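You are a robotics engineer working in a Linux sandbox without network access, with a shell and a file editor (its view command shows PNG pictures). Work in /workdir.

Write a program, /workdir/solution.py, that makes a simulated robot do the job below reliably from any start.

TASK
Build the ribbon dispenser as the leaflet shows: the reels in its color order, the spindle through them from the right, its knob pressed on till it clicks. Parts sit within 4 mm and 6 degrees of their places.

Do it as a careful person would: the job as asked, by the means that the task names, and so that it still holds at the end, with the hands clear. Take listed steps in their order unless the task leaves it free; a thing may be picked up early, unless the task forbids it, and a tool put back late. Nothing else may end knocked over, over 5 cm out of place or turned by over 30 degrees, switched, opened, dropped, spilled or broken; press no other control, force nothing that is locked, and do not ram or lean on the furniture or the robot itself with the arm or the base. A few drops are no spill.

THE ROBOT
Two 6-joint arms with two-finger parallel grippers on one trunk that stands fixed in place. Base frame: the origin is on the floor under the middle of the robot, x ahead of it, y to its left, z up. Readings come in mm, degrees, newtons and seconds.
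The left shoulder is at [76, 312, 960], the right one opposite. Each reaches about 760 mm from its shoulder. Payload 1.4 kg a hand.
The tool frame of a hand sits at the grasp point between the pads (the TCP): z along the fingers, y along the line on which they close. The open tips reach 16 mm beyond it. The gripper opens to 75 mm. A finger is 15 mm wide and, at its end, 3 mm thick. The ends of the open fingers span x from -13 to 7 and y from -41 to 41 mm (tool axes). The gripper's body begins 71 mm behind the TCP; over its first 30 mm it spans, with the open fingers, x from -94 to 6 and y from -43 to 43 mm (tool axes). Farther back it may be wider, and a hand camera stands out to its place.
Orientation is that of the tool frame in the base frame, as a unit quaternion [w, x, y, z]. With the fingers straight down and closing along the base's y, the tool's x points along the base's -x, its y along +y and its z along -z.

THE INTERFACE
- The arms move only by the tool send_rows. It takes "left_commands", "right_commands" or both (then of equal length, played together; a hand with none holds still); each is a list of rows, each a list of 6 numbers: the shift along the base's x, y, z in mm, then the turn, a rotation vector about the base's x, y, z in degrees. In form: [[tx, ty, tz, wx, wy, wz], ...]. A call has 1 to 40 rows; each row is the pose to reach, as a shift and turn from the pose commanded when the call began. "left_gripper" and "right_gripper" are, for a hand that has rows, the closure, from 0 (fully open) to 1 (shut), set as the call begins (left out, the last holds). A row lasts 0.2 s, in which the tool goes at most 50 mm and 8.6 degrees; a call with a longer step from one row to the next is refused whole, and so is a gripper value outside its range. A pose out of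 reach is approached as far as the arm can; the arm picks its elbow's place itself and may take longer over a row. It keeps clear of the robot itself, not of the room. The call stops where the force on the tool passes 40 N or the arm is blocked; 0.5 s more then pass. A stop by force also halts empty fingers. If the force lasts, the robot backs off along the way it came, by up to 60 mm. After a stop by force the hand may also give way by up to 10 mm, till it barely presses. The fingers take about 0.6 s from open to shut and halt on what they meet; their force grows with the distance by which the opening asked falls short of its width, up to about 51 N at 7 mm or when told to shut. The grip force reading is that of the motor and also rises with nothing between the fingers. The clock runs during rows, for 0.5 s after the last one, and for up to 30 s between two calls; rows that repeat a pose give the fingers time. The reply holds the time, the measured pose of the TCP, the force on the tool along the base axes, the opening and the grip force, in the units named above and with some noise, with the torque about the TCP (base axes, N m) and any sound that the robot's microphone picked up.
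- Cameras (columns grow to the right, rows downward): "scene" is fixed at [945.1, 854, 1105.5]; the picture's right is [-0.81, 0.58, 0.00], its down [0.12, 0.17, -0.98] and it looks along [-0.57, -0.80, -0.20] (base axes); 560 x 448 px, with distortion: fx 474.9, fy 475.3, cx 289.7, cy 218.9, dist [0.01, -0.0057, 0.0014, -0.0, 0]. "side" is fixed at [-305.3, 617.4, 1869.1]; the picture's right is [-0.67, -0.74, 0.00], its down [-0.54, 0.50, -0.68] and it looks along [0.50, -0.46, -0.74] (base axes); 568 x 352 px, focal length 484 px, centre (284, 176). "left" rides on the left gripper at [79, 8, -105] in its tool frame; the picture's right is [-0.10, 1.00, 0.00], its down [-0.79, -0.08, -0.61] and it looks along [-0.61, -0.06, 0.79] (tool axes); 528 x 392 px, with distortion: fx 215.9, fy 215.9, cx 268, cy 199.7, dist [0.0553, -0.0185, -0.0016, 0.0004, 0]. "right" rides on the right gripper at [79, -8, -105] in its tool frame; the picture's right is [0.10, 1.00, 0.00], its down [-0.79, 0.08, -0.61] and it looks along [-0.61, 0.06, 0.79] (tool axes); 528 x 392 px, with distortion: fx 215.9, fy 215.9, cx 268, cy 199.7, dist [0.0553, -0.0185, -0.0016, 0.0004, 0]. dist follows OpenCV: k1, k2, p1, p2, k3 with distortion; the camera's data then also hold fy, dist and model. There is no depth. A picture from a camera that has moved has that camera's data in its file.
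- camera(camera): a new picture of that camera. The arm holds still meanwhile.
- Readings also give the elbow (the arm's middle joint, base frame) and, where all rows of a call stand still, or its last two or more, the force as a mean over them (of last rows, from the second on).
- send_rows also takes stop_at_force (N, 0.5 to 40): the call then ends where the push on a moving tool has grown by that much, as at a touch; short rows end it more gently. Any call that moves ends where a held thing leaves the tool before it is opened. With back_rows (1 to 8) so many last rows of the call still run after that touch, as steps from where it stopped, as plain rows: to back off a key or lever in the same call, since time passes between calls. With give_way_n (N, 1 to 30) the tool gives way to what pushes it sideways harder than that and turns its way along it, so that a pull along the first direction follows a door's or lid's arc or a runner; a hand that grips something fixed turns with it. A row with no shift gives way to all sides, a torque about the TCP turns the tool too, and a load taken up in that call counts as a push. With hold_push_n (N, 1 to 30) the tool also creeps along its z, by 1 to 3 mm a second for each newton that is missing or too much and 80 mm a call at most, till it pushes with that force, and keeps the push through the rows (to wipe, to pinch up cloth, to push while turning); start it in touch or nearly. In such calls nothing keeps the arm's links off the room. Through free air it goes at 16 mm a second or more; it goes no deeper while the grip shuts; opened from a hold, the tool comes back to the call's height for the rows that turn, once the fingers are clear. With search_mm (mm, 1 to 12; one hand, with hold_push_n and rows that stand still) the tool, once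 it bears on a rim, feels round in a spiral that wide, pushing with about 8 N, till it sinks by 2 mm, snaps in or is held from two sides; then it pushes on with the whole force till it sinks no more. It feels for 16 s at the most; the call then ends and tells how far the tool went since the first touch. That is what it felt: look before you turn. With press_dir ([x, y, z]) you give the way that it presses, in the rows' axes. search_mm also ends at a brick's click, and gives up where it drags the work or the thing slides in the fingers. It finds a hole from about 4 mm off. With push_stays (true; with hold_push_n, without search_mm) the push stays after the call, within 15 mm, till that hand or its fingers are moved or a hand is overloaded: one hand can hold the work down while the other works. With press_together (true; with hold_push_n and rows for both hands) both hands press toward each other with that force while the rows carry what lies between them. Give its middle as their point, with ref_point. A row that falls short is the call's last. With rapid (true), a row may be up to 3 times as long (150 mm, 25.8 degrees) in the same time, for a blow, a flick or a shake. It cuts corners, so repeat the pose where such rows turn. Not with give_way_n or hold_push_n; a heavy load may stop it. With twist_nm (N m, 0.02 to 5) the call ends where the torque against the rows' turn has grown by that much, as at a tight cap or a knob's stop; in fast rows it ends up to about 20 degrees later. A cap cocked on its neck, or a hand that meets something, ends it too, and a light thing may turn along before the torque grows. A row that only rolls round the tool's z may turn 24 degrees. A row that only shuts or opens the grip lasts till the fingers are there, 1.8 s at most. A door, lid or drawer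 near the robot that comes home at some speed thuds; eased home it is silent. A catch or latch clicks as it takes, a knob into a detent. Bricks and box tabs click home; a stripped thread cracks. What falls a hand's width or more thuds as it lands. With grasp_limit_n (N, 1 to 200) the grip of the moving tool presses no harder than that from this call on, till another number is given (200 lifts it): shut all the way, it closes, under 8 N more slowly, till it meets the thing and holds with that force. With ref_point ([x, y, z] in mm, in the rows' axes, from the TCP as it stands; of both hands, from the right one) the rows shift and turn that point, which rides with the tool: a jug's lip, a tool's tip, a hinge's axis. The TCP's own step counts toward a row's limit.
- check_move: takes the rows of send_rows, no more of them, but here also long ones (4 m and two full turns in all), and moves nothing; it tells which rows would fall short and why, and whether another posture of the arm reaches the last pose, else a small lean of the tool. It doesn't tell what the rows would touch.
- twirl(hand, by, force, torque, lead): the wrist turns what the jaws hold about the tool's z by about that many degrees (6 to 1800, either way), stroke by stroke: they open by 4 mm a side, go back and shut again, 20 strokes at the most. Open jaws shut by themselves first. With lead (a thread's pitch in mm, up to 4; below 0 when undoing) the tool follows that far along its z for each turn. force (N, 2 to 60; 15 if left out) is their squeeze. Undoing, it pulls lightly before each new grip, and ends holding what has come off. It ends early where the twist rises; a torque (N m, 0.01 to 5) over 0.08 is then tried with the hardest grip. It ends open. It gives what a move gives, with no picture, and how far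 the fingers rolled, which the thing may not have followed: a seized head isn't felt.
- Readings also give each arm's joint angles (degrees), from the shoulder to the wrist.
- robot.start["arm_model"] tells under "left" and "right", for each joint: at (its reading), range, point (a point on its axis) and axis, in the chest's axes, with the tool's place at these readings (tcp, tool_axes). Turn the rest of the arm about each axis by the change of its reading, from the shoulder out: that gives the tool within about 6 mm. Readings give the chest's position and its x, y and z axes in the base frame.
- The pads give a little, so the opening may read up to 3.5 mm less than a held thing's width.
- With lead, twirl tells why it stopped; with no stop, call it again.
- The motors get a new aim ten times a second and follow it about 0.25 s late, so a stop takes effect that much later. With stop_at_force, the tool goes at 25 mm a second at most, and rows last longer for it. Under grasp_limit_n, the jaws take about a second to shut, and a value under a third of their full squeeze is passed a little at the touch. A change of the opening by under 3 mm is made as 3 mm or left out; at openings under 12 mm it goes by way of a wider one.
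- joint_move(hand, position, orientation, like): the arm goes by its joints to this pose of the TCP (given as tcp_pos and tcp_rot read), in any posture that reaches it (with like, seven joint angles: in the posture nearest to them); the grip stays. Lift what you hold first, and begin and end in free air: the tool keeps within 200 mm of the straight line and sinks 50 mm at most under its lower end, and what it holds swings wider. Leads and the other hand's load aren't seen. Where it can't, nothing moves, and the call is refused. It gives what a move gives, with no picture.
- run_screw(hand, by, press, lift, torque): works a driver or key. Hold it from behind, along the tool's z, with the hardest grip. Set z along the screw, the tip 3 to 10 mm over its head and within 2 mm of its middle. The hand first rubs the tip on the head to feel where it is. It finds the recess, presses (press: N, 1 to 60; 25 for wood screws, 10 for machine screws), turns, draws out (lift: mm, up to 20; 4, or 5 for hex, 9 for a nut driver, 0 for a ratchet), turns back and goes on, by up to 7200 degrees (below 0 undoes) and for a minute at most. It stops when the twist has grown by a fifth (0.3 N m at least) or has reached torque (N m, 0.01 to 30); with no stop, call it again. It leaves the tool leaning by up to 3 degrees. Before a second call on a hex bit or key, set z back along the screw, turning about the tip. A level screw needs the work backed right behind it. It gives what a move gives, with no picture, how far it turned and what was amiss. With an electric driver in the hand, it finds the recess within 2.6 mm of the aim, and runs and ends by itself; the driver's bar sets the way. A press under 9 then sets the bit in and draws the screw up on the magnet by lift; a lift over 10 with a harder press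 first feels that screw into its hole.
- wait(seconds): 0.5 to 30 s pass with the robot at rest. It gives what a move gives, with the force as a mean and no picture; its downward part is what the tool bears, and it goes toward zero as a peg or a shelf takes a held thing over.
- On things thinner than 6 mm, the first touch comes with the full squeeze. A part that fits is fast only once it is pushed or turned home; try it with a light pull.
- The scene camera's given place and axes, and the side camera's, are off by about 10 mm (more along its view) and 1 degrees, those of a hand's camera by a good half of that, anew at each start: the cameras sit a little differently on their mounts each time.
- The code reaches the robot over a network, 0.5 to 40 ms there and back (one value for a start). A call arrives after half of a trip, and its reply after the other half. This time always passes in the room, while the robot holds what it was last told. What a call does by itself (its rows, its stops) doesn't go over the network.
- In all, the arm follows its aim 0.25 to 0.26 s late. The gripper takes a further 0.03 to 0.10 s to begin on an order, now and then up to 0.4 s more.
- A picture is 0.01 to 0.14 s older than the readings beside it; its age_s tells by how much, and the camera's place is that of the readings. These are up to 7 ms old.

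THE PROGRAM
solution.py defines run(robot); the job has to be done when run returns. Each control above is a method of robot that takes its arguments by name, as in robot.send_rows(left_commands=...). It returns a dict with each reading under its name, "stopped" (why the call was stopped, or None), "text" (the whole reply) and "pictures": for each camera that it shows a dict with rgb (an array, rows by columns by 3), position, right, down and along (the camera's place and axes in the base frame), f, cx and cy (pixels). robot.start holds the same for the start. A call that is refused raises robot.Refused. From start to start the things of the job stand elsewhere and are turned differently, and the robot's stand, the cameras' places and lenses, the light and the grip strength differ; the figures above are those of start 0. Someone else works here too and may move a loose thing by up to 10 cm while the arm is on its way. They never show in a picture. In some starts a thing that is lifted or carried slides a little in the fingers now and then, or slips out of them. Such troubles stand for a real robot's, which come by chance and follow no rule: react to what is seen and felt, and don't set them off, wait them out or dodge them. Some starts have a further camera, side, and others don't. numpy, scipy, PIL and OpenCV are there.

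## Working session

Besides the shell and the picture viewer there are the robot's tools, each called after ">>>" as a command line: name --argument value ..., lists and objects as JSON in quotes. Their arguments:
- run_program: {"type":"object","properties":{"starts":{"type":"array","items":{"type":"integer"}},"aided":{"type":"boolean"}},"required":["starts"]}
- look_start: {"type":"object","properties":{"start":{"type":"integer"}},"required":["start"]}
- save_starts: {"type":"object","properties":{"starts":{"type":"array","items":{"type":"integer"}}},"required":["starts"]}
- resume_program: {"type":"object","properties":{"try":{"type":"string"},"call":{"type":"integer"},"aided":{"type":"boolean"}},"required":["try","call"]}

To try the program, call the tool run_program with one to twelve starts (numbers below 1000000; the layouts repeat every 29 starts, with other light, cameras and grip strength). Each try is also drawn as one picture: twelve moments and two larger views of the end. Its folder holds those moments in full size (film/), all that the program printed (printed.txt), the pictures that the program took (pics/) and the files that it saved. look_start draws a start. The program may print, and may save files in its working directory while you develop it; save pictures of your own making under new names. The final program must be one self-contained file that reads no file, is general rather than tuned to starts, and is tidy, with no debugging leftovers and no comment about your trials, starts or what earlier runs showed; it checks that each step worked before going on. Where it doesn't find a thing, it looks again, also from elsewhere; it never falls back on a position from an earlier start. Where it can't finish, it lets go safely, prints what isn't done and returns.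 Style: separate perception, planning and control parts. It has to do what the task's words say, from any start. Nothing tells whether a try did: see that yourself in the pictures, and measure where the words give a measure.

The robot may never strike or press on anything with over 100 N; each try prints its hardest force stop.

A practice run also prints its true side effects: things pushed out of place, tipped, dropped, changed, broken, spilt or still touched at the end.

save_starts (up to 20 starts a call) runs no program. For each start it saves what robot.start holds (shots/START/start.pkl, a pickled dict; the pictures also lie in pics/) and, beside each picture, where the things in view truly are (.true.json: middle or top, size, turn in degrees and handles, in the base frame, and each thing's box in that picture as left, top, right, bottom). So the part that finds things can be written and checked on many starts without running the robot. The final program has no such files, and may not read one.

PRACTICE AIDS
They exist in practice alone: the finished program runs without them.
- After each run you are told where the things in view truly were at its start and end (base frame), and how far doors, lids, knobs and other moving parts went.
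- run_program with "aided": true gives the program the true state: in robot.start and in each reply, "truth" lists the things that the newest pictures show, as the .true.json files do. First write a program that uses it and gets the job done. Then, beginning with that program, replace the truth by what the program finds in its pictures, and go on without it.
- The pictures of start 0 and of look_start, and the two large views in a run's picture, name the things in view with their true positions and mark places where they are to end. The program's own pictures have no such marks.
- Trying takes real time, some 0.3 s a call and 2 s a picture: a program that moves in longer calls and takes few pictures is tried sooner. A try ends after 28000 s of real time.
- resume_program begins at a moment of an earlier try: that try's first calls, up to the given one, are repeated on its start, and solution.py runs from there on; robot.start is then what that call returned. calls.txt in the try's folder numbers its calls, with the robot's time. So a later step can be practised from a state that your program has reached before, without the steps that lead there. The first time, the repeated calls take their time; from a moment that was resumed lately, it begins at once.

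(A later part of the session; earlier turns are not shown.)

```bash
cd /workdir; cat src/g_search.py src/g_watch.py src/h_planning.py
```

```text
def agreement(shape, T, pictures, others):
    """How well the pictures' colours agree with a shape at a pose (-1 to 1), and how much of it they show."""
    points, normals = apply(T, shape.skin - 0.8 * shape.normal), shape.normal @ T[:3, :3].T
    total = seen = 0
    for picture in pictures:
        facing = (unit(origin(picture.pose) - points) * normals).sum(1)
        rows = np.flatnonzero(facing > 0.25)
        rows = rows[in_sight(picture, points[rows] + 2.5 * normals[rows], others)]
        says = AFFINITY[shape.colour[rows], picture.lookup(picture.colours, picture.project(points[rows]))]
        total += facing[rows] @ np.where(shape.colour[rows] == COLOURS.index("grey"), np.maximum(says, -0.3), says)
        seen += facing[rows].sum()
    return total / max(seen, 1), seen / len(points)


class Search:
    """Looks for one kind of part among the pixels that no known thing explains, in whatever pose it lies."""

    FIELD = np.mgrid[-200:320:7, -520:480:7, 0:1].reshape(3, -1).T.astype(float)
    LEVELS = (-3, 8, 18, 35, 55)
    RIM = [(Shape([(box(x, y, [TABLE_TOP, 0]), "wood")], skin_step=60), np.eye(4)) for s in (1, -1) for x, y in
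           [([154 * s, 160 * s], [y, y + 120]) for y in range(-420, 420, 120)] + [([x, x + 80], [414 * s, 420 * s]) for x in range(-160, 160, 80)]]

    def __init__(self, kind, pictures, known):
        self.kind, self.pictures, self.known = kind, pictures, known
        self.random = np.random.default_rng(len(pictures))
        shape = kind.shape
        main, rest = np.flatnonzero(shape.colour == kind.colour), np.flatnonzero(shape.colour != kind.colour)
        self.rows = np.r_[self.random.permutation(main)[:70], self.random.permutation(rest)[:50]]
        self.layer = (shape.colour[self.rows] != kind.colour).astype(int)
        self.marked = shape.skin[main]
        self.evidence = [self._evidence(picture) for picture in pictures]

    def _evidence(self, picture):
        """What each pixel says for the part's colour and for grey. Known things and wide areas of one colour say nothing."""
        free = ~picture.covered(self.known + picture.hands + self.RIM)
        layers = []
        for colour, size in ((self.kind.colour, norm(self.marked.std(0))), (COLOURS.index("grey"), 15)):
            says = (AFFINITY[colour][picture.colours] * free).astype(np.float32)
            around = cv2.blur(cv2.blur((says > 0).astype(np.float32), (int(3 * size),) * 2), (int(3 * size),) * 2)
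            layers.append(np.where(says > 0, says * np.clip(2 - 2.5 * around, 0, 1), says))
        return np.dstack(layers + [free.astype(np.float32)])

    def _shown(self, k, points):
        """The evidence of one picture at points of the board frame, and whether it has any."""
        picture = self.pictures[k]
        local = apply(inverse(picture.pose), points)
        uv = picture.pixels(local)
        inside = picture.inside(uv) & (norm(local[..., :2]) < 1.7 * local[..., 2]) & (local[..., 2] < 600)
        return picture.lookup(self.evidence[k], uv) * inside[..., None]

    def seeds(self):
        """Points of space that have the part's colour in most of the pictures that show them."""
        points = np.vstack([self.FIELD + z * EZ for z in self.LEVELS])
        points = points[(LEAFLET.distance(points) > 0) & ((points[:, 2] < 20) | (abs(points[:, :2]) < MAT_HALF).all(1))]
        evidence = sum(self._shown(k, points) for k in range(len(self.pictures)))
        share = evidence[:, 0] / (evidence[:, 2] + 1.5)
        best = np.argsort(-share)[:1500]
        return points[best[share[best] > max(0.1, 0.4 * share.max())]]

    def scores(self, poses):
        shape = self.kind.shape
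        points = apply(poses, (shape.skin - 0.8 * shape.normal)[self.rows])
        normals = shape.normal[self.rows] @ np.swapaxes(poses[:, :3, :3], 1, 2)
        total = np.zeros(len(poses))
        for k, picture in enumerate(self.pictures):
            rows = np.flatnonzero(self._shown(k, points[:, ::20])[..., 2].any(1))
            says = self._shown(k, points[rows])[:, np.arange(len(self.rows)), self.layer]
            total[rows] += (np.maximum((unit(origin(picture.pose) - points[rows]) * normals[rows]).sum(-1), 0) * says).sum(1)
        floor = np.where((abs(points[..., :2]) < MAT_HALF + 6).all(-1), 0, TABLE_TOP)
        lowest = (points[..., 2] - floor).min(1)
        unlikely = np.clip(np.maximum(-lowest - 1, (lowest - 3) / 20) / 10, 0, 0.5) + (LEAFLET.distance(origin(poses)) < -10)
        return total - abs(total) * unlikely

    def guesses(self, seeds, count=2500):
        random, rests = self.random, self.kind.rests
        poses = turn(EZ, random.uniform(0, 360, count)) @ rests[random.integers(len(rests), size=count)]
        loose = random.random((count, 1)) < 0.3
        poses = nudged(poses, random.normal(size=(count, 6)) * [0, 0, 0, 15, 15, 0] * loose)
        marks = apply(poses, self.marked[random.integers(len(self.marked), size=(count, 1))])[:, 0]
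        return shifted(poses, (seeds[random.integers(len(seeds), size=count)] - marks) * np.where(loose, 1, [1, 1, 0]))

    def candidates(self):
        """A few unlike poses that explain the colours best."""
        seeds = self.seeds()
        if not len(seeds):
            return []
        poses = self.guesses(seeds)
        scores = self.scores(poses)
        poses = self._varied(poses[np.argsort(-scores)[:900]], 32, 0.4)
        lever = 60 / self.kind.shape.radius
        for size in (7, 5, 4, 3.5, 3, 2, 1.5, 1):
            steps = self.random.normal(size=(len(poses), 30, 6)) * size * [1, 1, 0.5, lever, lever, lever]
            steps *= self.random.random(steps.shape) < 0.6
            steps[:, 0] = 0
            if size == 4:
                steps = np.outer(np.arange(0, 360, 3), np.r_[0 * EZ, EZ]) + 0 * steps[:, :1]
            tries = nudged(poses[:, None], steps)
            scores = self.scores(tries.reshape(-1, 4, 4)).reshape(len(poses), -1)
            poses = self._varied(tries[np.arange(len(poses)), scores.argmax(1)][np.argsort(-scores.max(1))], 10 + int(3 * size), 0.05)
        return self._varied(poses, 10, 0.3)

    def _varied(self, poses, count, share):
        """The first of some poses that differ by a share of the part's size; no one place may take many of them."""
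        shape, kept = self.kind.shape, []
        most = count // 2 if shape.radius > 50 else count // 5
        for T in poses:
            near = [other for other in kept if norm(apply(other, shape.middle) - apply(T, shape.middle)) < 2.5 * min(shape.radius, 40)]
            if len(kept) < count and len(near) < most and all(apart(self.kind, T, other) > share * min(shape.radius, 40) for other in near):
                kept.append(T)
        return np.array(kept)

    def best(self, last_seen=None):
        """The pose that colours and edges both bear out best, or None."""
        found = []
        for T in list(self.candidates()) + ([] if last_seen is None else [last_seen]):
            pictures = nearest_pictures(self.pictures, self.kind.shape, T, self.known)
            found += findings(self.kind, T, pictures, self.known) if pictures else []
        if not found:
            return None
        best = most_likely(found)
        starts = [best.pose @ pose(step) for step in np.vstack([np.eye(3), -np.eye(3)]) * 5]
        for T in starts + [best.pose @ turn(axis, 90) for axis in (EX, EY, -EX) if self.kind is KNOB_KIND]:
            found += findings(self.kind, T, best.pictures, self.known, (2, 1.2, 0.7))
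        best = most_likely(found)
        if not best.sure or best.support < 0.42:
            return None
        T = facing(self.kind, best.pose, self.pictures, self.known)
        return most_likely(findings(self.kind, T, best.pictures, self.known, (1.2, 0.7))).pose


class Finding:
    """A part's fit under one belief, and how well the pictures bear it out. A likelier belief gets a head start."""

    def __init__(self, kind, T, pictures, others, prior, head_start=0.0, blurs=(3, 2, 1.2, 0.7)):
        fit = Fit(kind.shape, T, pictures, others, prior, blurs)
        self.pose, self.pictures, self.support = fit.pose, pictures, fit.support
        self.colours, self.seen = agreement(kind.shape, fit.pose, pictures, others)
        self.worth = (self.colours + 2 * self.support) * self.seen ** 0.1 + head_start
        self.sure = self.seen > 0.05 and (self.colours > 0.2 and self.support > 0.35 or self.colours > 0 and self.support > 0.55)


def most_likely(found):
    return max(found, key=lambda finding: finding.worth)


def unmoved(kind, axes=np.eye(3), scale=1):
    """The belief that a part is within a millimetre of where it was."""
    return stiffness(np.repeat([1, 57 / kind.shape.radius], 3) * scale, axes)


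def findings(kind, T, pictures, others, blurs=(3, 2, 1.2, 0.7)):
    """Fits of a part that no hand holds: in any pose near T, and resting level."""
    level = stiffness([5, 5, 0.05, 0.05, 0.05, 8])
    if kind is BASE_KIND:
        return [Finding(kind, pose(origin(T) * [1, 1, 0], frame(EZ, T[:3, 1])), pictures, others, level, 0, blurs)]
    free = Finding(kind, T, pictures, others, stiffness([5, 5, 2, 5, 5, 8]), 0, blurs)
    return [free] + [Finding(kind, rest, pictures, others, level, 0.15, blurs) for rest in rests_near(kind, free.pose)]


def held_finding(kind, T, tool, pictures, others):
    """The likeliest fit of a held part, which may have slid or turned between the pads."""
    slid = stiffness([4, 1.5, 4, 3, 8, 3], tool)
    best = most_likely([Finding(kind, T, pictures, others, unmoved(kind, tool, [1, 0.7, 1, 0.7, 1, 0.7]), 0.1), Finding(kind, T, pictures, others, slid)])
    slides = [pose(step * axis) for axis in (EX, EZ) for step in (-4, 4)] + [turn(EY, angle * 50 / max(kind.shape.radius, 50)) for angle in (-7, 7)]
    for _ in range(3):
        starts = tool @ np.array(slides) @ inverse(tool) @ best.pose
        other = most_likely([Finding(kind, start, pictures, others, slid, blurs=(2, 1.2, 0.7)) for start in starts])
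        if other.worth < best.worth + 0.03:
            break
        best = other
    return best


def hole_contrast(T, pictures, others, depth, radius):
    """How much darker the middle of a face across a part's z is than a ring round it; None if no picture shows it."""
    normal = T[:3, 2] * np.sign(depth)
    middle, ring = (apply(T, circle(r, depth, 8)) for r in (1.2, radius))
    contrasts = []
    for picture in pictures:
        if unit(origin(picture.pose) - middle[0]) @ normal > 0.35 and in_sight(picture, middle + 3 * normal, others).all():
            dark, light = (np.median(picture.sample(picture.smooth, picture.project(points)[None]).mean(2)) + 5 for points in (middle, ring))
            contrasts.append(np.log(light / dark))
    return np.median(contrasts) if contrasts else None


def facing(kind, T, pictures, others):
    """Of two poses with nearly the same outline, the right one: by the knob's hole, and as the posts stand in their holders."""
    if kind is KNOB_KIND:
        pictures = nearest_pictures(pictures, KNOB, T, others)
        ends = [hole_contrast(T, pictures, others, depth, 7.5) for depth in (-10, 10)]
        votes = [0 if contrast is None else contrast - 0.15 for contrast in ends]
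        return T @ turn(EX, 180) if votes[1] > votes[0] else T
    if kind is POST_KIND and T[2, 2] > 0.7 and T[1, 1] < 0:
        return T @ turn(EZ, 180)
    return T


def apart(kind, A, B):
    """How far the farthest corner of a part lies from where it would at the other pose."""
    corners = kind.shape.corners[::1 + len(kind.shape.corners) // 24]
    return norm(apply(kind.nearest(A, B), corners) - apply(B, corners)).max()


def nearest_pictures(pictures, shape, T, others, count=5):
    """The pictures that show a thing largest."""
    points = apply(T, shape.skin[::1 + len(shape.skin) // 20])
    worth = np.array([in_sight(p, points, others).mean() / norm(origin(p.pose) - points.mean(0)) ** 2 for p in pictures])
    return [pictures[k] for k in np.argsort(-worth)[:count] if worth[k] > 0]


def rests_near(kind, T):
    """The poses near T in which a part would rest level on the mat or on the table beside it."""
    floor = 0 if (abs(apply(T, kind.shape.middle)[:2]) < MAT_HALF + 8).all() else TABLE_TOP
    rests = []
    if kind is SPINDLE_KIND and abs(origin(T) - origin(SPINDLE_ON_RESTS))[[0, 2]].max() < 6 and abs(T[1, 2]) > 0.99:
        return [pose([*T[:2, 3], SPINDLE_ON_RESTS[2, 3]], turn_onto(T[:3, 2], T[:3, 2] * [1, 1, 0]) @ T[:3, :3])]
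    for rest in kind.rests:
        alike = T @ kind.symmetries
        up = (alike[:, :3, :3] @ rest[2, :3])[np.argmax(alike[:, 2, :3] @ rest[2, :3])]
        if kind.round:
            axis = T[:3, 2] * [1, 1, 0] if abs(rest[2, 2]) < 0.5 else 0 * EZ
            level = turn_onto(T[:3, 2], unit(axis) + EZ * rest[2, 2] * (1 if axis.any() else np.sign(T[2, 2] * rest[2, 2])))
        else:
            level = turn_onto(up, EZ)
        lever = kind.shape.radius * (0.4 if kind is KNOB_KIND else 1)
        if np.radians(norm(rotvec(level))) * lever < 14 and abs(T[2, 3] - rest[2, 3] - floor) < 6:
            rests.append(pose([*T[:2, 3], rest[2, 3] + floor], level @ T[:3, :3]))
    return rests
class Watch:
    """Takes pictures, and keeps what is known of the arms and of the kit in step with them."""

    def __init__(self, rig, kit):
        self.rig, self.kit = rig, kit

    def calibrate(self, sights):
        """Finds the board and each arm's errors from the first sights, a list for each arm."""
        models = [arm.model for arm in self.rig.arms]
        costs = [model.calibrate(own) for model, own in zip(models, sights)]
        if min(len(model.samples) for model in models) < 3:
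            raise GiveUp("the mat's grid is not found")
        for model, own, shift in zip(models, sights, agree_on_squares(models, costs)):
            model.shift_board(shift)
            for q, way, picture in own:
                picture.pose = shifted(picture.pose, shift) if picture.located else model.camera(q, way)
                picture.hands = hand_shapes(picture.pose @ inverse(model.mount), 75, False)

    def look(self, arm):
        sight = self.rig.sight(arm)
        picture, other = sight.picture, self.rig.other(arm)
        locate(picture, arm.model.camera(sight.q, sight.way))
        if picture.located:
            arm.model.learn(sight)
        picture.hands = hand_shapes(arm.tool(), arm.opening, False) + [body[:2] for body in arm_bodies(other, other.q, other.opening)]
        return picture

    def search(self, part, pictures):
        """Looks for a part that no hand holds anywhere in the pictures; tells whether it is found."""
        T = Search(part.kind, pictures, self.kit.things(part)).best(part.lies)
        if T is not None:
            self.kit.put(part, T if part.lies is None or part is not self.kit.base else part.kind.nearest(T, part.lies))
        return T is not None

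    def follow(self, part, pictures):
        """Brings a part's pose up to date, in the hand if it is held; tells whether it is still about where it was."""
        kind, T, others = part.kind, part.pose, self.kit.things(part)
        if part.holder:
            tool = part.holder.tool()
            best = held_finding(kind, T, tool, pictures, others)
        else:
            found = findings(kind, T, pictures, others)
            found += [Finding(kind, T, pictures, others, unmoved(kind), 0.1)] * (part is not self.kit.base)
            if not most_likely(found).sure:
                found += [finding for step in (EX, -EX, EY, -EY) for finding in findings(kind, shifted(T, 6 * step), pictures, others)]
            best = most_likely(found)
        if best.sure and part.holder:
            part.in_hand = inverse(tool) @ kind.nearest(best.pose, T)
        elif best.sure:
            self.kit.put(part, kind.nearest(best.pose, T))
        return best.sure
# ======================================================================================
# Planning: keeping clear, routes, viewpoints, and how each part gets to its seat
# ======================================================================================

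# A shape to keep clear of, with an extra margin for what is not known about it.
Obstacle = namedtuple("Obstacle", "shape pose margin")

BENCH = [Obstacle(Shape([(corners, "grey")], skin_step=400), np.eye(4), margin) for corners, margin in (
    (box([-160, 160], [-420, 420], [-60, 0]), 0), (box([-215, 900], [-900, 900], [-90, TABLE_TOP]), 0),
    (box([0, 500], [460, 900], [TABLE_TOP, 90]), 5), (box([230, 600], [-900, -480], [TABLE_TOP, 15]), 0))] + [Obstacle(LEAFLET, np.eye(4), 3)]
TRUNK = Shape([(box([-200, 140], [-400, 400], [780, 860]), "grey")]
              + [(lathe((35, 860), (35, 1000), count=8) + [60, 300 * side, 0], "grey") for side in (1, -1)], skin_step=200)
FAR = 30.0


def aimed(place, yaw=0, tilt=0, roll=0):
    """A tool pose with the fingers down, tilted away from the robot, swung round by yaw and rolled about the fingers."""
    return shifted(turn(EZ, yaw) @ turn(EY, -tilt) @ turn(EZ, roll) @ turn(EY, 180), place)


def backed(tool, distance):
    return tool @ pose(-distance * EZ)


def hand_bodies(tool, opening):
    """The shapes of a hand; what lies farther from the fingertips is less sure to be where it is meant to be."""
    return [Obstacle(shape, T, 0 if shape in FINGERS.values() else 6) for shape, T in hand_shapes(tool, opening)]


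def arm_bodies(arm, q, opening, load=None, as_read=False):
    """The shapes of an arm at one set of joint angles or at many, with a part in its hand.

    as_read places them as the robot's own guard against its other arm does: by the readings, in its base frame.
    """
    frames = chain(arm.side, q) if as_read else arm.model.frames(q)
    tool = frames[..., 6, :, :]
    links = [Obstacle(WRIST_LINK, frames[..., 3, :, :], 6), Obstacle(FOREARM_LINK, frames[..., 2, :, :], 6)]
    return hand_bodies(tool, opening) + links + ([Obstacle(load.shape, tool @ load.in_hand, 0)] if load else [])


def clearance(bodies, obstacles):
    """For bodies that each have a stack of poses: how far they keep from the obstacles at each, up to about FAR."""
    count = len(bodies[0].pose)
    gaps = np.full(count, FAR)
    middles = np.array([apply(body.pose, [body.shape.middle])[:, 0] for body in bodies])
    reach = np.array([body.shape.radius + body.margin for body in bodies])[:, None]
    for shape, T, margin in obstacles if count else ():
        back = inverse(T)
        least = shape.distance(apply(back, middles), 400.0) - reach - margin
        for k in np.flatnonzero((least < gaps).any(1)):
            rows = np.flatnonzero((least[k] < gaps) & (gaps > -4))
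            if len(rows):
                margins = margin + bodies[k].margin
                distances = shape.distance(apply(back @ bodies[k].pose[rows], bodies[k].shape.cloud), FAR + margins)
                gaps[rows] = np.minimum(gaps[rows], distances.min(1) - margins)
    return gaps


def shortfall(value, least, wanted):
    """A cost that is nothing from the wanted value up, grows below it, and is endless under the least."""
    return np.where(value < least, np.inf, 3 * np.clip((wanted - value) / (wanted - least), 0, 1) ** 2)


class Planner:
    """Plans moves for the rig's arms among the things of the kit."""

    def __init__(self, rig, kit):
        self.rig, self.kit = rig, kit
        self.random = np.random.default_rng(0)

    def obstacles(self, arm, *without):
        """What an arm has to keep clear of, but for the other arm and some parts. Seated reels give a little."""
        parts = [part for part in [self.kit.base] + self.kit.parts if part.lies is not None and not part.holder and part not in without]
        return ([Obstacle(part.shape, part.lies, -3 if part.seated and part in self.kit.reels else 0) for part in parts]
                + [Obstacle(shape, np.eye(4), 0) for shape in FIXTURES] + BENCH + [Obstacle(TRUNK, arm.model.stand, 14)])

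    def other_arm(self, arm, margin=6, later=(), as_read=False):
        """The other arm's shapes as it stands, and at joint angles that it will have later."""
        other = self.rig.other(arm)
        return [body._replace(margin=body.margin + margin) for q in [other.q, *later]
                for body in arm_bodies(other, q, other.opening, None if as_read else other.load, as_read)]

    def gauge(self, arm, margin=6, later=()):
        """A function that gives the arm's clearance from everything for a stack of joint angles."""
        obstacles, guarded = self.obstacles(arm) + self.other_arm(arm, margin, later), self.other_arm(arm, margin, later, True)
        near = origin(chain(-arm.side, self.rig.other(arm).q)[6])

        def gaps(q):
            result = clearance(arm_bodies(arm, q, arm.opening, arm.load), obstacles)
            rows = (norm(origin(chain(arm.side, q)[:, 6]) - near) > 90) & (result > -4)
            result[rows] = np.minimum(result[rows], clearance(arm_bodies(arm, q[rows], arm.opening, as_read=True), guarded))
            return result
        return gaps

    def rest(self, arm):
        """Joint angles at which an arm is out of the way."""
        return joints_for(arm.side, aimed([300, 380 * arm.side, 1020], 0, 15))[0]

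    def _leg_is_clear(self, arm, start, end, gaps, ends):
        """Whether a straight line in joint space keeps clear; near the route's ends it needs no more room than they have."""
        tools = chain(arm.side, np.linspace(start, end, 5))[:, 6]
        count = int(max(norm(np.diff(origin(tools), axis=0)).sum() / 14, abs(end - start).max() / 4)) + 2
        q = np.linspace(start, end, count)
        places = origin(arm.model.frames(q)[:, 6])
        return (gaps(q) >= np.min([np.minimum(gap - 1 + 0.1 * norm(places - place), 16) for place, gap in ends], 0)).all()

    def route(self, arm, goal):
        """Corners in joint space of a clear way to the goal, or None."""
        gaps, both = self.gauge(arm), np.array([arm.q, goal])
        tools = arm.model.frames(both)[:, 6]
        ends = list(zip(origin(tools), gaps(both)))
        if ends[1][1] < -2:
            return None

        def beside(k):
            poses = np.array([shifted(backed(tools[k], back), up * EZ) for back, up in ((0, 40), (40, 20), (0, 90), (60, 80), (30, 160))])
            return [[]] + [[q] for q in arm.model.joints_for(poses)[arm.model.room(poses) > 2]]

        middles = both.mean(0) + self.random.normal(size=(25, 6)) * [20, 20, 20, 30, 25, 40]
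        middles = [[q] for q in np.vstack([self.rest(arm), middles]) if joint_room(q) > 5]
        ways = [first + middle + last + [goal] for first in beside(0) for last in beside(1) for middle in [[]] + middles]
        ways.sort(key=lambda way: abs(np.diff([arm.q] + way, axis=0) * [3, 3, 3, 1, 1, 0.5]).max(1).sum() + 15 * len(way))
        known = {}
        for way in ways:
            legs = [(a.tobytes() + b.tobytes(), a, b) for a, b in zip([arm.q] + way, way)]
            if all(known.get(key, True) for key, _, _ in legs) and len(known) < 250:
                for key, a, b in legs:
                    if key not in known:
                        known[key] = self._leg_is_clear(arm, a, b, gaps, ends)
                    if not known[key]:
                        break
                else:
                    return way
        return None

    def viewpoints(self, arm, points, hiding, beside=(), downward=40, later=()):
        """Joint angles, best first, from which an arm's camera sees these points near and from another side than the eyes beside."""
        middle = points.mean(0)
        size = norm(points - middle).max()
        azimuth, height, distance = np.radians(np.mgrid[0:360:15, 15:80:12, 0:3].reshape(3, -1))
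        distance = max(185, 2.2 * size) + np.degrees(distance) * 55
        outward = np.c_[np.cos(azimuth) * np.cos(height), np.sin(azimuth) * np.cos(height), np.sin(height)]
        eyes = middle + outward * distance[:, None]
        offs = np.array([turn(EZ, roll) @ turn(EY, aside) @ turn(EX, -off) for roll in (0, -35, 35) for aside in (0, -18, 18) for off in (17, 26)])
        tools = pose(eyes, frame(-outward, EZ))[:, None] @ offs @ inverse(arm.model.mount)
        room = arm.model.room(tools)
        cost = shortfall(room, 4, 12) / 6 + np.log(distance / 185)[:, None] * 2 + ((np.degrees(height) - downward) / 35)[:, None] ** 2
        cost += np.linspace(0, 0.2, len(offs))
        gaps = self.gauge(arm, 20, later)
        for shape, T, margin in self.obstacles(arm) + self.other_arm(arm, 20, later):
            cost[shape.distance(apply(inverse(T), eyes), 100.0) < 45 + margin] = np.inf
        for k in np.flatnonzero(np.isfinite(cost).any(1)):
            hidden = np.zeros(len(points), bool)
            for shape, T in hiding:
                hidden |= shape.hides(apply(inverse(T), eyes[k]), apply(inverse(T), points), 2)
            alike = max([1 - np.sin(np.radians(angle_between(outward[k], eye - middle))) for eye in beside], default=0)
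            cost[k] += 4 * hidden.mean() + 2.5 * alike + 0.1 * np.argsort(np.argsort(cost[k]))
        order = np.argsort(cost, axis=None)[:min(np.isfinite(cost).sum(), 2400)]
        for first in range(0, len(order), 60):
            q = arm.model.joints_for(tools.reshape(-1, 4, 4)[order[first:first + 60]])
            yield from q[gaps(q) > 14]
```

```bash
cd /workdir; cat src/i_transfer.py src/m_control.py
```

```text
# An arm with one of its grasps on a part, and what it costs to come by it or to finish with it.
Hold = namedtuple("Hold", "arm grasp cost")

STAND_OFF = 45.0
LIFT = 30.0


def open_width(grasp, spare=22):
    return min(grasp.width + spare, 75)


class Transfer:
    """Chooses how a part gets to its seat: with one grasp, or changed from hand to hand or by way of the mat."""

    def __init__(self, planner, part):
        self.planner, self.part, self.kind, self.kit = planner, part, part.kind, planner.kit
        self.arms = planner.rig.arms
        self.obstacles = {arm: planner.obstacles(arm, part) for arm in self.arms}
        self.grasps = [grasp._replace(tool=alike @ grasp.tool) for grasp in self.kind.grasps for alike in self.kind.symmetries]

    def _strain(self, arm, ways, openings, wanted=6.0, keep=None):
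        """What it costs an arm to pass through each row of tool poses, for nearness to its joints' ends and to things."""
        cost = shortfall(arm.model.room(ways).min(1), 1.5, 11) + shortfall(origin(ways[:, 0] @ arm.model.mount)[:, 2], 10, 60)
        rows = np.argsort(cost)[:min(np.isfinite(cost).sum(), keep or len(cost))]
        cost[np.setdiff1d(np.arange(len(cost)), rows)] = np.inf
        for step in range(ways.shape[1]):
            rows = rows[np.isfinite(cost[rows])]
            bodies = arm_bodies(arm, arm.model.joints_for(ways[rows, step]), openings[rows])
            cost[rows] += shortfall(clearance(bodies, self.obstacles[arm]), 0.5, wanted) / (1 + step)
        return cost

    def _take_cost(self, arm, tools, grasps):
        ways = np.stack([tools, backed(tools, STAND_OFF), shifted(tools, self.way_out())], 1)
        return self._strain(arm, ways, np.array([open_width(grasp) for grasp in grasps]))

    def way_out(self):
        """The shift that frees the part from where it lies: back along its way in if it is on that, else up."""
        way_in = self.kit.base.lies[:3, :3] @ self.kind.way_in
        short, aside = progress(self.kit, self.part, self.part.pose)
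        return -way_in * (self.kind.entry - short + 15) if aside < 5 and short < self.kind.entry and way_in[2] > -0.5 else LIFT * EZ

    def seat_way(self, tools):
        """For poses of the tool with the part at home: those, and the poses on the way in and after letting go."""
        way_in = self.kit.base.lies[:3, :3] @ self.kind.way_in
        return np.stack([tools, shifted(tools, -way_in * (self.kind.entry + self.kind.lead)), shifted(tools, -way_in * self.kind.entry / 2),
                         backed(tools, 30)], -3)

    def _seat_cost(self, arm, tools, grasps):
        return self._strain(arm, self.seat_way(tools), np.array([grasp.width + 4 for grasp in grasps]))

    def _holds(self, T, cost_of, grasps):
        """Each arm's best holds on the part at a pose, one for each grasp whatever the part's symmetry."""
        holds, count = [], len(self.kind.symmetries)
        grasps = [grasp._replace(tool=alike @ grasp.tool) for grasp in grasps for alike in self.kind.symmetries]
        for arm in self.arms:
            costs = cost_of(arm, T @ np.array([grasp.tool for grasp in grasps]), grasps) + [grasp.cost for grasp in grasps]
            best = costs.reshape(-1, count).argmin(1) + np.arange(0, len(grasps), count)
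            holds += [Hold(arm, grasps[k], costs[k]) for k in best if np.isfinite(costs[k])]
        return holds

    def _alike(self, holds):
        """The best of the holds that only the part's symmetry tells apart."""
        best = {}
        for hold in sorted(holds, key=lambda hold: hold.cost):
            best.setdefault((hold.arm, self._family(hold.grasp)), hold)
        return list(best.values())

    def _family(self, grasp):
        return min(tuple(np.round(T[:3].ravel(), 1) + 0.0) for T in self.kind.symmetries @ grasp.tool)

    def _spread(self, holds):
        return [hold._replace(grasp=hold.grasp._replace(tool=T)) for hold in holds for T in self.kind.symmetries @ hold.grasp.tool]

    def seat_for(self, arm, grasp):
        """The best pose of the tool with the part at home, and its cost."""
        tools = self.kit.home(self.part) @ self.kind.symmetries @ grasp.tool
        costs = self._seat_cost(arm, tools, [grasp] * len(tools))
        return tools[np.argmin(costs)], costs.min()

    def hold_in_seat(self, arm):
        """The best grasp for one arm on the part where it lies, without taking it away."""
        tools = self.part.lies @ np.array([grasp.tool for grasp in self.grasps])
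        costs = self._strain(arm, np.stack([tools, backed(tools, STAND_OFF)], 1), np.array([open_width(grasp) for grasp in self.grasps]))
        costs += [grasp.cost for grasp in self.grasps] + 2 * (1 - tools[:, :3, 2] @ self.part.lies[:3, 2])
        if not np.isfinite(costs).any():
            raise Setback(f"the {self.part.name} can't be held in its seat")
        return self.grasps[np.argmin(costs)]

    def _air_stations(self, count=1500):
        """Poses of the part at which it may change hands, low over the mat, and their costs."""
        random = self.planner.random
        places = apply(self.arms[0].model.stand, random.uniform([340, -130, 749 + 95], [470, 130, 749 + 200], (count, 3)))
        places[:, 0] = np.clip(places[:, 0], -100, 20)
        poses = pose(places, Rotation.random(count, rng=random).as_matrix())
        return poses, places[:, 2] / 200

    def _mat_stations(self):
        """Poses in which the part may be laid on a free piece of the mat, and their costs."""
        places = np.mgrid[-100:101:40, -320:321:40, 0:1].reshape(3, -1).T
        rests = [rest for rest in self.kind.rests if rest[2, 3] < 12.5 and (self.kind is not KNOB_KIND or abs(rest[2, 2]) > 0.5)]
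        poses = (shifted(turn(EZ, np.arange(0, 360, 20.0))[:, None], places).reshape(-1, 1, 4, 4) @ np.array(rests)).reshape(-1, 4, 4)
        poses = poses[(abs(apply(poses, self.kind.shape.corners[::5])[..., :2]) < MAT_HALF - 15).all((1, 2))]
        poses = poses[self.planner.random.permutation(len(poses))[:1500]]
        bench = {id(obstacle) for obstacle in BENCH}
        gaps = clearance([Obstacle(self.kind.shape, poses, 0)], [o for o in self.obstacles[self.arms[0]] if id(o) not in bench])
        return poses[gaps > 15], shortfall(gaps[gaps > 15], 15, FAR) / 3 + 2.5

    def _reach(self, holds, stations, air):
        """What each hold costs at each station as far as the joints and the mat tell."""
        table = np.zeros((len(holds), len(stations)))
        for k, hold in enumerate(holds):
            tools = stations @ hold.grasp.tool
            table[k] = shortfall(hold.arm.model.room(tools), 5, 16)
            lowest = np.min([apply(T, shape.corners)[..., 2].min(1) - margin for shape, T, margin in hand_bodies(tools, hold.grasp.width + 10)], 0)
            table[k] += shortfall(lowest, 15, 35) if air else shortfall(lowest, 0.5, 4)
            table[k] += np.maximum((tools @ hold.arm.model.mount)[:, 2, 2] + 0.6, 0) * 2
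        return table

    def _hands_apart(self, giver, takers):
        """What it costs to have one hand on the part while each of some others comes for it, or the first draws back."""
        tools = np.array([taker.grasp.tool for taker in takers])
        openings = np.array([open_width(taker.grasp) for taker in takers])
        held = hand_bodies(giver.grasp.tool, giver.grasp.width) + hand_bodies(backed(giver.grasp.tool, 10), open_width(giver.grasp, 14))[:2]
        gaps = clearance(hand_bodies(tools, openings), held)
        near = gaps > 0
        gaps[near] = np.minimum(gaps[near], clearance(hand_bodies(tools[near], np.array([t.grasp.width for t in takers])[near])[:2], held))
        return shortfall(gaps, 3, 18)

    def _station_cost(self, giver, taker, station, air):
        """The full cost of one change of hold."""
        give, take = station @ giver.grasp.tool, station @ taker.grasp.tool
        raised = give if air else shifted(give, LIFT * EZ)
        cost = self._strain(giver.arm, np.array([[give, backed(give, STAND_OFF), raised]]), np.array([open_width(giver.grasp, 14)]), 20 if air else 6)
        raised = take if air else shifted(take, LIFT * EZ)
        cost += self._strain(taker.arm, np.array([[take, backed(take, STAND_OFF), raised]]), np.array([open_width(taker.grasp)]), 20 if air else 6)
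        if air and np.isfinite(cost[0]):
            standing = arm_bodies(giver.arm, giver.arm.model.joints_for(give), giver.grasp.width)
            coming = arm_bodies(taker.arm, taker.arm.model.joints_for(np.array([take, backed(take, STAND_OFF)])), open_width(taker.grasp))
            cost += shortfall(clearance(coming[2:], standing[2:]).min(), 12, FAR)
            cost += shortfall(clearance([Obstacle(self.kind.shape, station[None], 0)], self.obstacles[giver.arm]), 15, FAR)
        return cost[0]

    def _changes(self, givers, takers):
        """The cheapest changes of hold at first sight, as (cost, giver, taker, station, in the air)."""
        options = []
        for air, (stations, costs) in ((True, self._air_stations()), (False, self._mat_stations())):
            give, take = self._reach(givers, stations, air), None
            usable = np.isfinite(give).any(0)
            stations, costs, give = stations[usable], costs[usable], give[:, usable]
            take = self._reach(takers, stations, air) + np.array([taker.cost for taker in takers])[:, None]
            for giver, row in zip(givers, give):
                total = giver.cost + row + costs + take
                if air:
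                    rows = [k for k, taker in enumerate(takers) if taker.arm is not giver.arm and np.isfinite(total[k]).any()]
                    apart_cost = np.full(len(takers), np.inf)
                    apart_cost[rows] = self._hands_apart(giver, [takers[k] for k in rows]) if rows else 0
                    total += apart_cost[:, None]
                for k, s in zip(*np.unravel_index(np.argsort(total, axis=None)[:12], total.shape)):
                    if np.isfinite(total[k, s]):
                        options.append((total[k, s], total[k, s] - row[s] - take[k, s] + takers[k].cost, giver, takers[k], stations[s], air))
        return sorted(options, key=lambda option: option[0])

    def _best_change(self, givers, takers):
        best = (np.inf,)
        for k, (rough, fixed, giver, taker, station, air) in enumerate(self._changes(givers, takers)[:60] if givers and takers else ()):
            if rough < best[0] or k < 8:
                best = min(best, (max(rough, fixed + self._station_cost(giver, taker, station, air)), giver, taker, station, air), key=lambda b: b[0])
        return best

    def plan(self, changes=0):
        """The next hold and what follows it: (hold, None) to go straight to the seat, or (hold, (taker, station, in the air))."""
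        part = self.part
        if part.holder:
            starts = [Hold(part.holder, part.grasp._replace(tool=inverse(part.in_hand)), 0)]
        else:
            starts = self._alike(self._holds(part.lies, self._take_cost, self.kind.grasps))
        if not starts:
            raise Setback(f"the {part.name} can't be taken where it lies")
        finals = self._alike(self._holds(self.kit.home(part), self._seat_cost, [grasp for grasp in self.kind.grasps if grasp.final]))
        if part is self.kit.knob:
            finals = [hold for hold in finals if hold.arm.side > 0]
        seat_costs = {(hold.arm, self._family(hold.grasp)): hold.cost - hold.grasp.cost for hold in finals}
        if part.holder:
            allowed = part.grasp.final and any(hold.arm is part.holder for hold in finals)
            direct = [(self.seat_for(*starts[0][:2])[1] if allowed else np.inf, starts[0])]
        else:
            direct = [(hold.cost + seat_costs.get((hold.arm, self._family(hold.grasp)), np.inf), hold) for hold in starts]
        cost, hold = min(direct, key=lambda option: option[0])
        if cost < 4.5 + 5 * changes:
            return hold, None, cost
        starts = sorted(starts, key=lambda hold: hold.cost)[:16]
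        finals = sorted(finals, key=lambda hold: hold.cost)[:max(4, 100 // len(self.kind.symmetries))]
        change = self._best_change(starts, self._spread(finals))
        if np.isfinite(cost) and cost < change[0] + 2:
            return hold, None, cost
        if not np.isfinite(change[0]):
            change = self._best_change(starts, self._spread(self._between(finals)))
        if not np.isfinite(change[0]):
            raise Setback(f"no way is found for the {part.name}")
        return change[1], change[2:], change[0]

    def _between(self, finals):
        """Holds from which one more change leads to a final one."""
        picks = self.planner.random.permutation(len(self.kind.grasps))[:40]
        holds = [Hold(arm, self.kind.grasps[k], self.kind.grasps[k].cost) for arm in self.arms for k in picks]
        best = {}
        for rough, _, giver, *_ in self._changes(holds, self._spread(finals[:8])):
            best.setdefault(id(giver), giver._replace(cost=rough))
        return list(best.values())[:max(4, 100 // len(self.kind.symmetries))]


def progress(kit, part, T):
    """How far a part at a pose is short of home along its way in, and how far its tips are beside that way."""
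    home = part.kind.nearest(kit.home(part), T)
    way_in = kit.base.lies[:3, :3] @ part.kind.way_in
    miss = apply(home, part.kind.tips) - apply(T, part.kind.tips)
    return (miss @ way_in).mean(), norm(np.cross(miss, way_in)).max()


def in_seat(kit, part):
    short, aside = progress(kit, part, part.lies)
    return abs(short) < 2.5 and aside < 3 and norm(difference(part.kind.nearest(kit.home(part), part.lies), part.lies)[3:]) < 5


# ======================================================================================
# Control: the joints are soft and stick, so commands lead them and readings close the loop.
# ======================================================================================


class Setback(Exception):
    """A step did not go as meant; looking again and planning anew may mend it."""


class GiveUp(Exception):
    """The job can't be finished."""


def eased(start, end, count):
    share = (1 - np.cos(np.arange(1, count + 1) / count * np.pi)) / 2
    return start + np.outer(share, end - start)


class Arm:
    """One arm: its readings, where it truly is, and the commands that take it along a path of joint angles."""

    STIFFNESS = np.array([1.4, 1.4, 1.4, 0.17, 0.17, 0.17])
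    FRICTION = np.array([0.48, 0.5, 1.0, 1.42, 1.08, 0.9])
    FRICTION_UNDER_LOAD = np.array([0, 0.135, 0.03, 0, 0, 0])
    SAG = np.array([0, -0.15, -0.15, 0, 0, 0])
    SCATTER = np.array([0.15, 0.15, 0.25, 0.22, 0.18, 0.18])

    def __init__(self, rig, name, reply):
        self.rig, self.name, self.side = rig, name, SIDES[name]
        self.model = ArmModel(self.side)
        self.q, self.way = read_joints(name, reply), np.zeros(6)
        self.command = self.q
        self.lag = np.zeros((2, 6))
        self.load = None
        self.read(reply)

    def read(self, reply):
        q = read_joints(self.name, reply)
        self.way = np.clip(self.way + (q - self.q) / 0.17, -1, 1)
        self.q, self.opening = q, reply[self.name + "_opening"]

    def tool(self):
        return self.model.frames(self.q, self.way)[6]

    def jacobian(self, point):
        """How a point of the board frame that rides with the tool shifts and turns for a degree of each joint."""
        return twist(*joint_lines(self.side, self.model.frames(self.q, self.way)), point).T

    def bend(self, force, point):
        """By how much the command must lead the joints for the tool to push with this force at this point."""
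        return np.degrees(self.jacobian(point)[:3].T @ force) / 1000 / self.STIFFNESS

    def resting(self, q):
        """The command under which joints at q feel no pull either way."""
        return q + self.SAG + self.lag.mean(0)

    def leading(self, q, way):
        """The command under which joints that move this way come to q."""
        band = self.FRICTION + self.FRICTION_UNDER_LOAD * abs(weight_torques(self.side, q))
        return self.resting(q) + way * (band + (self.lag[1] - self.lag[0]) / 2)

    def follow(self, path, free=True):
        """Goes along joint angles, one a row. In free air it learns from how far the joints end off."""
        path, start = np.array(path), self.q
        steps = np.diff(np.vstack([start, path]), axis=0)
        way = np.sign(steps) * np.clip(abs(steps) / 0.02, 0, 1)
        commands = list(self.leading(path, way))
        self.rig.send({self: commands + 2 * commands[-1:] + [self.resting(path[-1])]})
        if free:
            short = np.clip(path[-1] - self.q, -0.6, 0.6)
            stuck = abs(self.q - start) < 0.04
            short = np.where(stuck, way[-1] * 0.4, short)
            self.lag += 0.3 * short * [way[-1] <= -1, way[-1] >= 1]
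            self.lag = np.clip(self.lag, -1, 1)

    def swing(self, corners):
        """Goes by straight lines in joint space from corner to corner."""
        path = []
        for start, end in zip([self.q] + corners[:-1], corners):
            tools = chain(self.side, np.linspace(start, end, 5))[:, 6]
            length = norm(np.diff(origin(tools), axis=0)).sum()
            path += list(eased(start, end, int(max(length / 20, abs(end - start).max() / 4)) + 3))
        self.follow(path)

    def straight(self, start, target, step):
        """Joint angles along a straight line of the tool."""
        way = difference(target, start)
        tools = nudged(start, eased(0 * way, way, int(max(norm(way[:3]) / step, norm(way[3:]) * 2.5 / step)) + 2))
        if self.model.room(tools).min() < min(0.5, self.model.room(start) - 0.3):
            raise Setback(f"the {self.name} arm can't follow a line")
        return self.model.joints_for(tools, self.way)

    def line(self, target, step=7.0, free=True):
        self.follow(self.straight(self.tool(), target, step), free)

    def _misses(self, target, points, metric):
        """The scaled misses of points that ride with the tool, and how each joint changes them."""
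        tool = self.tool()
        here = apply(tool, points)
        miss = np.c_[apply(target, points) - here, np.tile(difference(target, tool)[3:], (len(here), 1))]
        scale = metric / np.sqrt(len(here))
        return (miss @ scale.T).ravel(), np.vstack([scale @ self.jacobian(point) for point in here])

    def miss(self, target, points, metric):
        return norm(self._misses(target, points, metric)[0])

    def inch(self, target, points, metric, free=True):
        """One small step toward a pose, by those few joints whose scatter is worth their help.

        points ride with the tool, and metric scales their misses and the turn so that 1 is good enough.
        Gives False, and stays, where the tool is there.
        """
        miss, J = self._misses(target, points, metric)
        if norm(miss) < 1:
            return False
        best = (np.inf, None)
        for chosen in np.array(list(itertools.product((0, 1), repeat=6)))[1:]:
            step = np.linalg.solve((J * chosen).T @ (J * chosen) + 0.02 * np.eye(6), (J * chosen).T @ miss)
            left = norm(miss - J @ step) ** 2 + 0.5 * ((J * chosen * self.SCATTER) ** 2).sum()
            best = min(best, (left, step), key=lambda option: option[0])
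        self.follow([self.q + best[1]], free)
        return True

    def settle(self, target, points, metric, tries=6):
        """Inches till the tool is at the pose; tells whether it got there. If not, it may be touching, and has learnt nothing."""
        lag = self.lag.copy()
        if all(self.inch(target, points, metric) for _ in range(tries)):
            self.lag = lag
            return False
        return True

    def stroke_for(self, point, direction):
        """The one joint that takes a point most nearly this way: its degrees for each mm gained, and the point's shift for that."""
        J = self.jacobian(point)
        gain = direction @ J[:3]
        k = np.argmax(abs(gain) / norm(J[:3].T) - 0.3 / np.maximum(abs(gain), 1e-3))
        return np.eye(6)[k] / gain[k], J[:3, k] / gain[k]

    def relax(self):
        self.rig.send({self: [self.resting(self.q)] * 2})

    def grip(self, opening, force=200):
        self.rig.send({self: [self.command] * 3}, **{self.name + "_gripper": 1 - min(opening, 75) / 75, "grasp_limit_n": force})

    def jump(self, q):
        """A move by the robot's own joint planner, after which the command is known whatever it was."""
        tool = chain(self.side, q)[6]
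        reply = self.rig.robot.joint_move(hand=self.name, position=origin(tool).tolist(), like=np.insert(q, 2, 0).tolist(),
                                          orientation=np.roll(Rotation.from_matrix(tool[:3, :3]).as_quat(), 1).tolist())
        self.command = q
        self.rig.read(reply)

    def rows(self, commands):
        return difference(chain(self.side, commands)[:, 6], chain(self.side, self.command)[6])


def tolerances(axes, shifts, turns):
    """A metric for Arm.inch: the misses that are good enough along and about these axes."""
    return np.kron(np.eye(2), axes[:3, :3].T) / np.r_[shifts, turns][:, None]


class Rig:
    """The robot's two arms and its calls."""

    def __init__(self, robot):
        self.robot = robot
        self.arms = [Arm(self, name, robot.start) for name in SIDES]
        self.heard = ""

    def other(self, arm):
        return self.arms[arm is self.arms[0]]

    def read(self, reply):
        for arm in self.arms:
            arm.read(reply)
        self.heard += reply["text"]

    def send(self, commands, **options):
        """Plays joint commands, equally many for each arm named, in rows short enough to be taken."""
        paths = {arm: np.vstack([arm.command, path]) for arm, path in commands.items()}
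        steps = [difference(tools[1:], tools[:-1]) for tools in (chain(arm.side, path)[:, 6] for arm, path in paths.items())]
        counts = np.max([np.maximum(norm(step[:, :3]) / 44, norm(step[:, 3:]) / 7.6) for step in steps], 0).astype(int) + 1
        paths = {arm: np.vstack([np.linspace(a, b, count + 1)[1:] for a, b, count in zip(path, path[1:], counts)])
                 for arm, path in paths.items()}
        for first in range(0, counts.sum(), 40):
            rows = {arm.name + "_commands": arm.rows(path[first:first + 40]).tolist() for arm, path in paths.items()}
            reply = self.robot.send_rows(**rows, **options)
            self.read(reply)
            for arm, path in paths.items():
                arm.command = path[first:first + 40][-1]
            if reply["stopped"] or "out of reach" in reply["text"]:
                self._regain(paths)
                raise Setback(f"a move ended early ({reply['stopped'] or 'out of reach'})")

    def _regain(self, arms):
        for arm in arms:
            try:
                arm.jump(arm.q)
            except self.robot.Refused:
                arm.command = arm.q

    def sight(self, arm):
        return Sight(arm.q, arm.way, Picture(self.robot.camera(camera=arm.name)["pictures"][arm.name]))
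```

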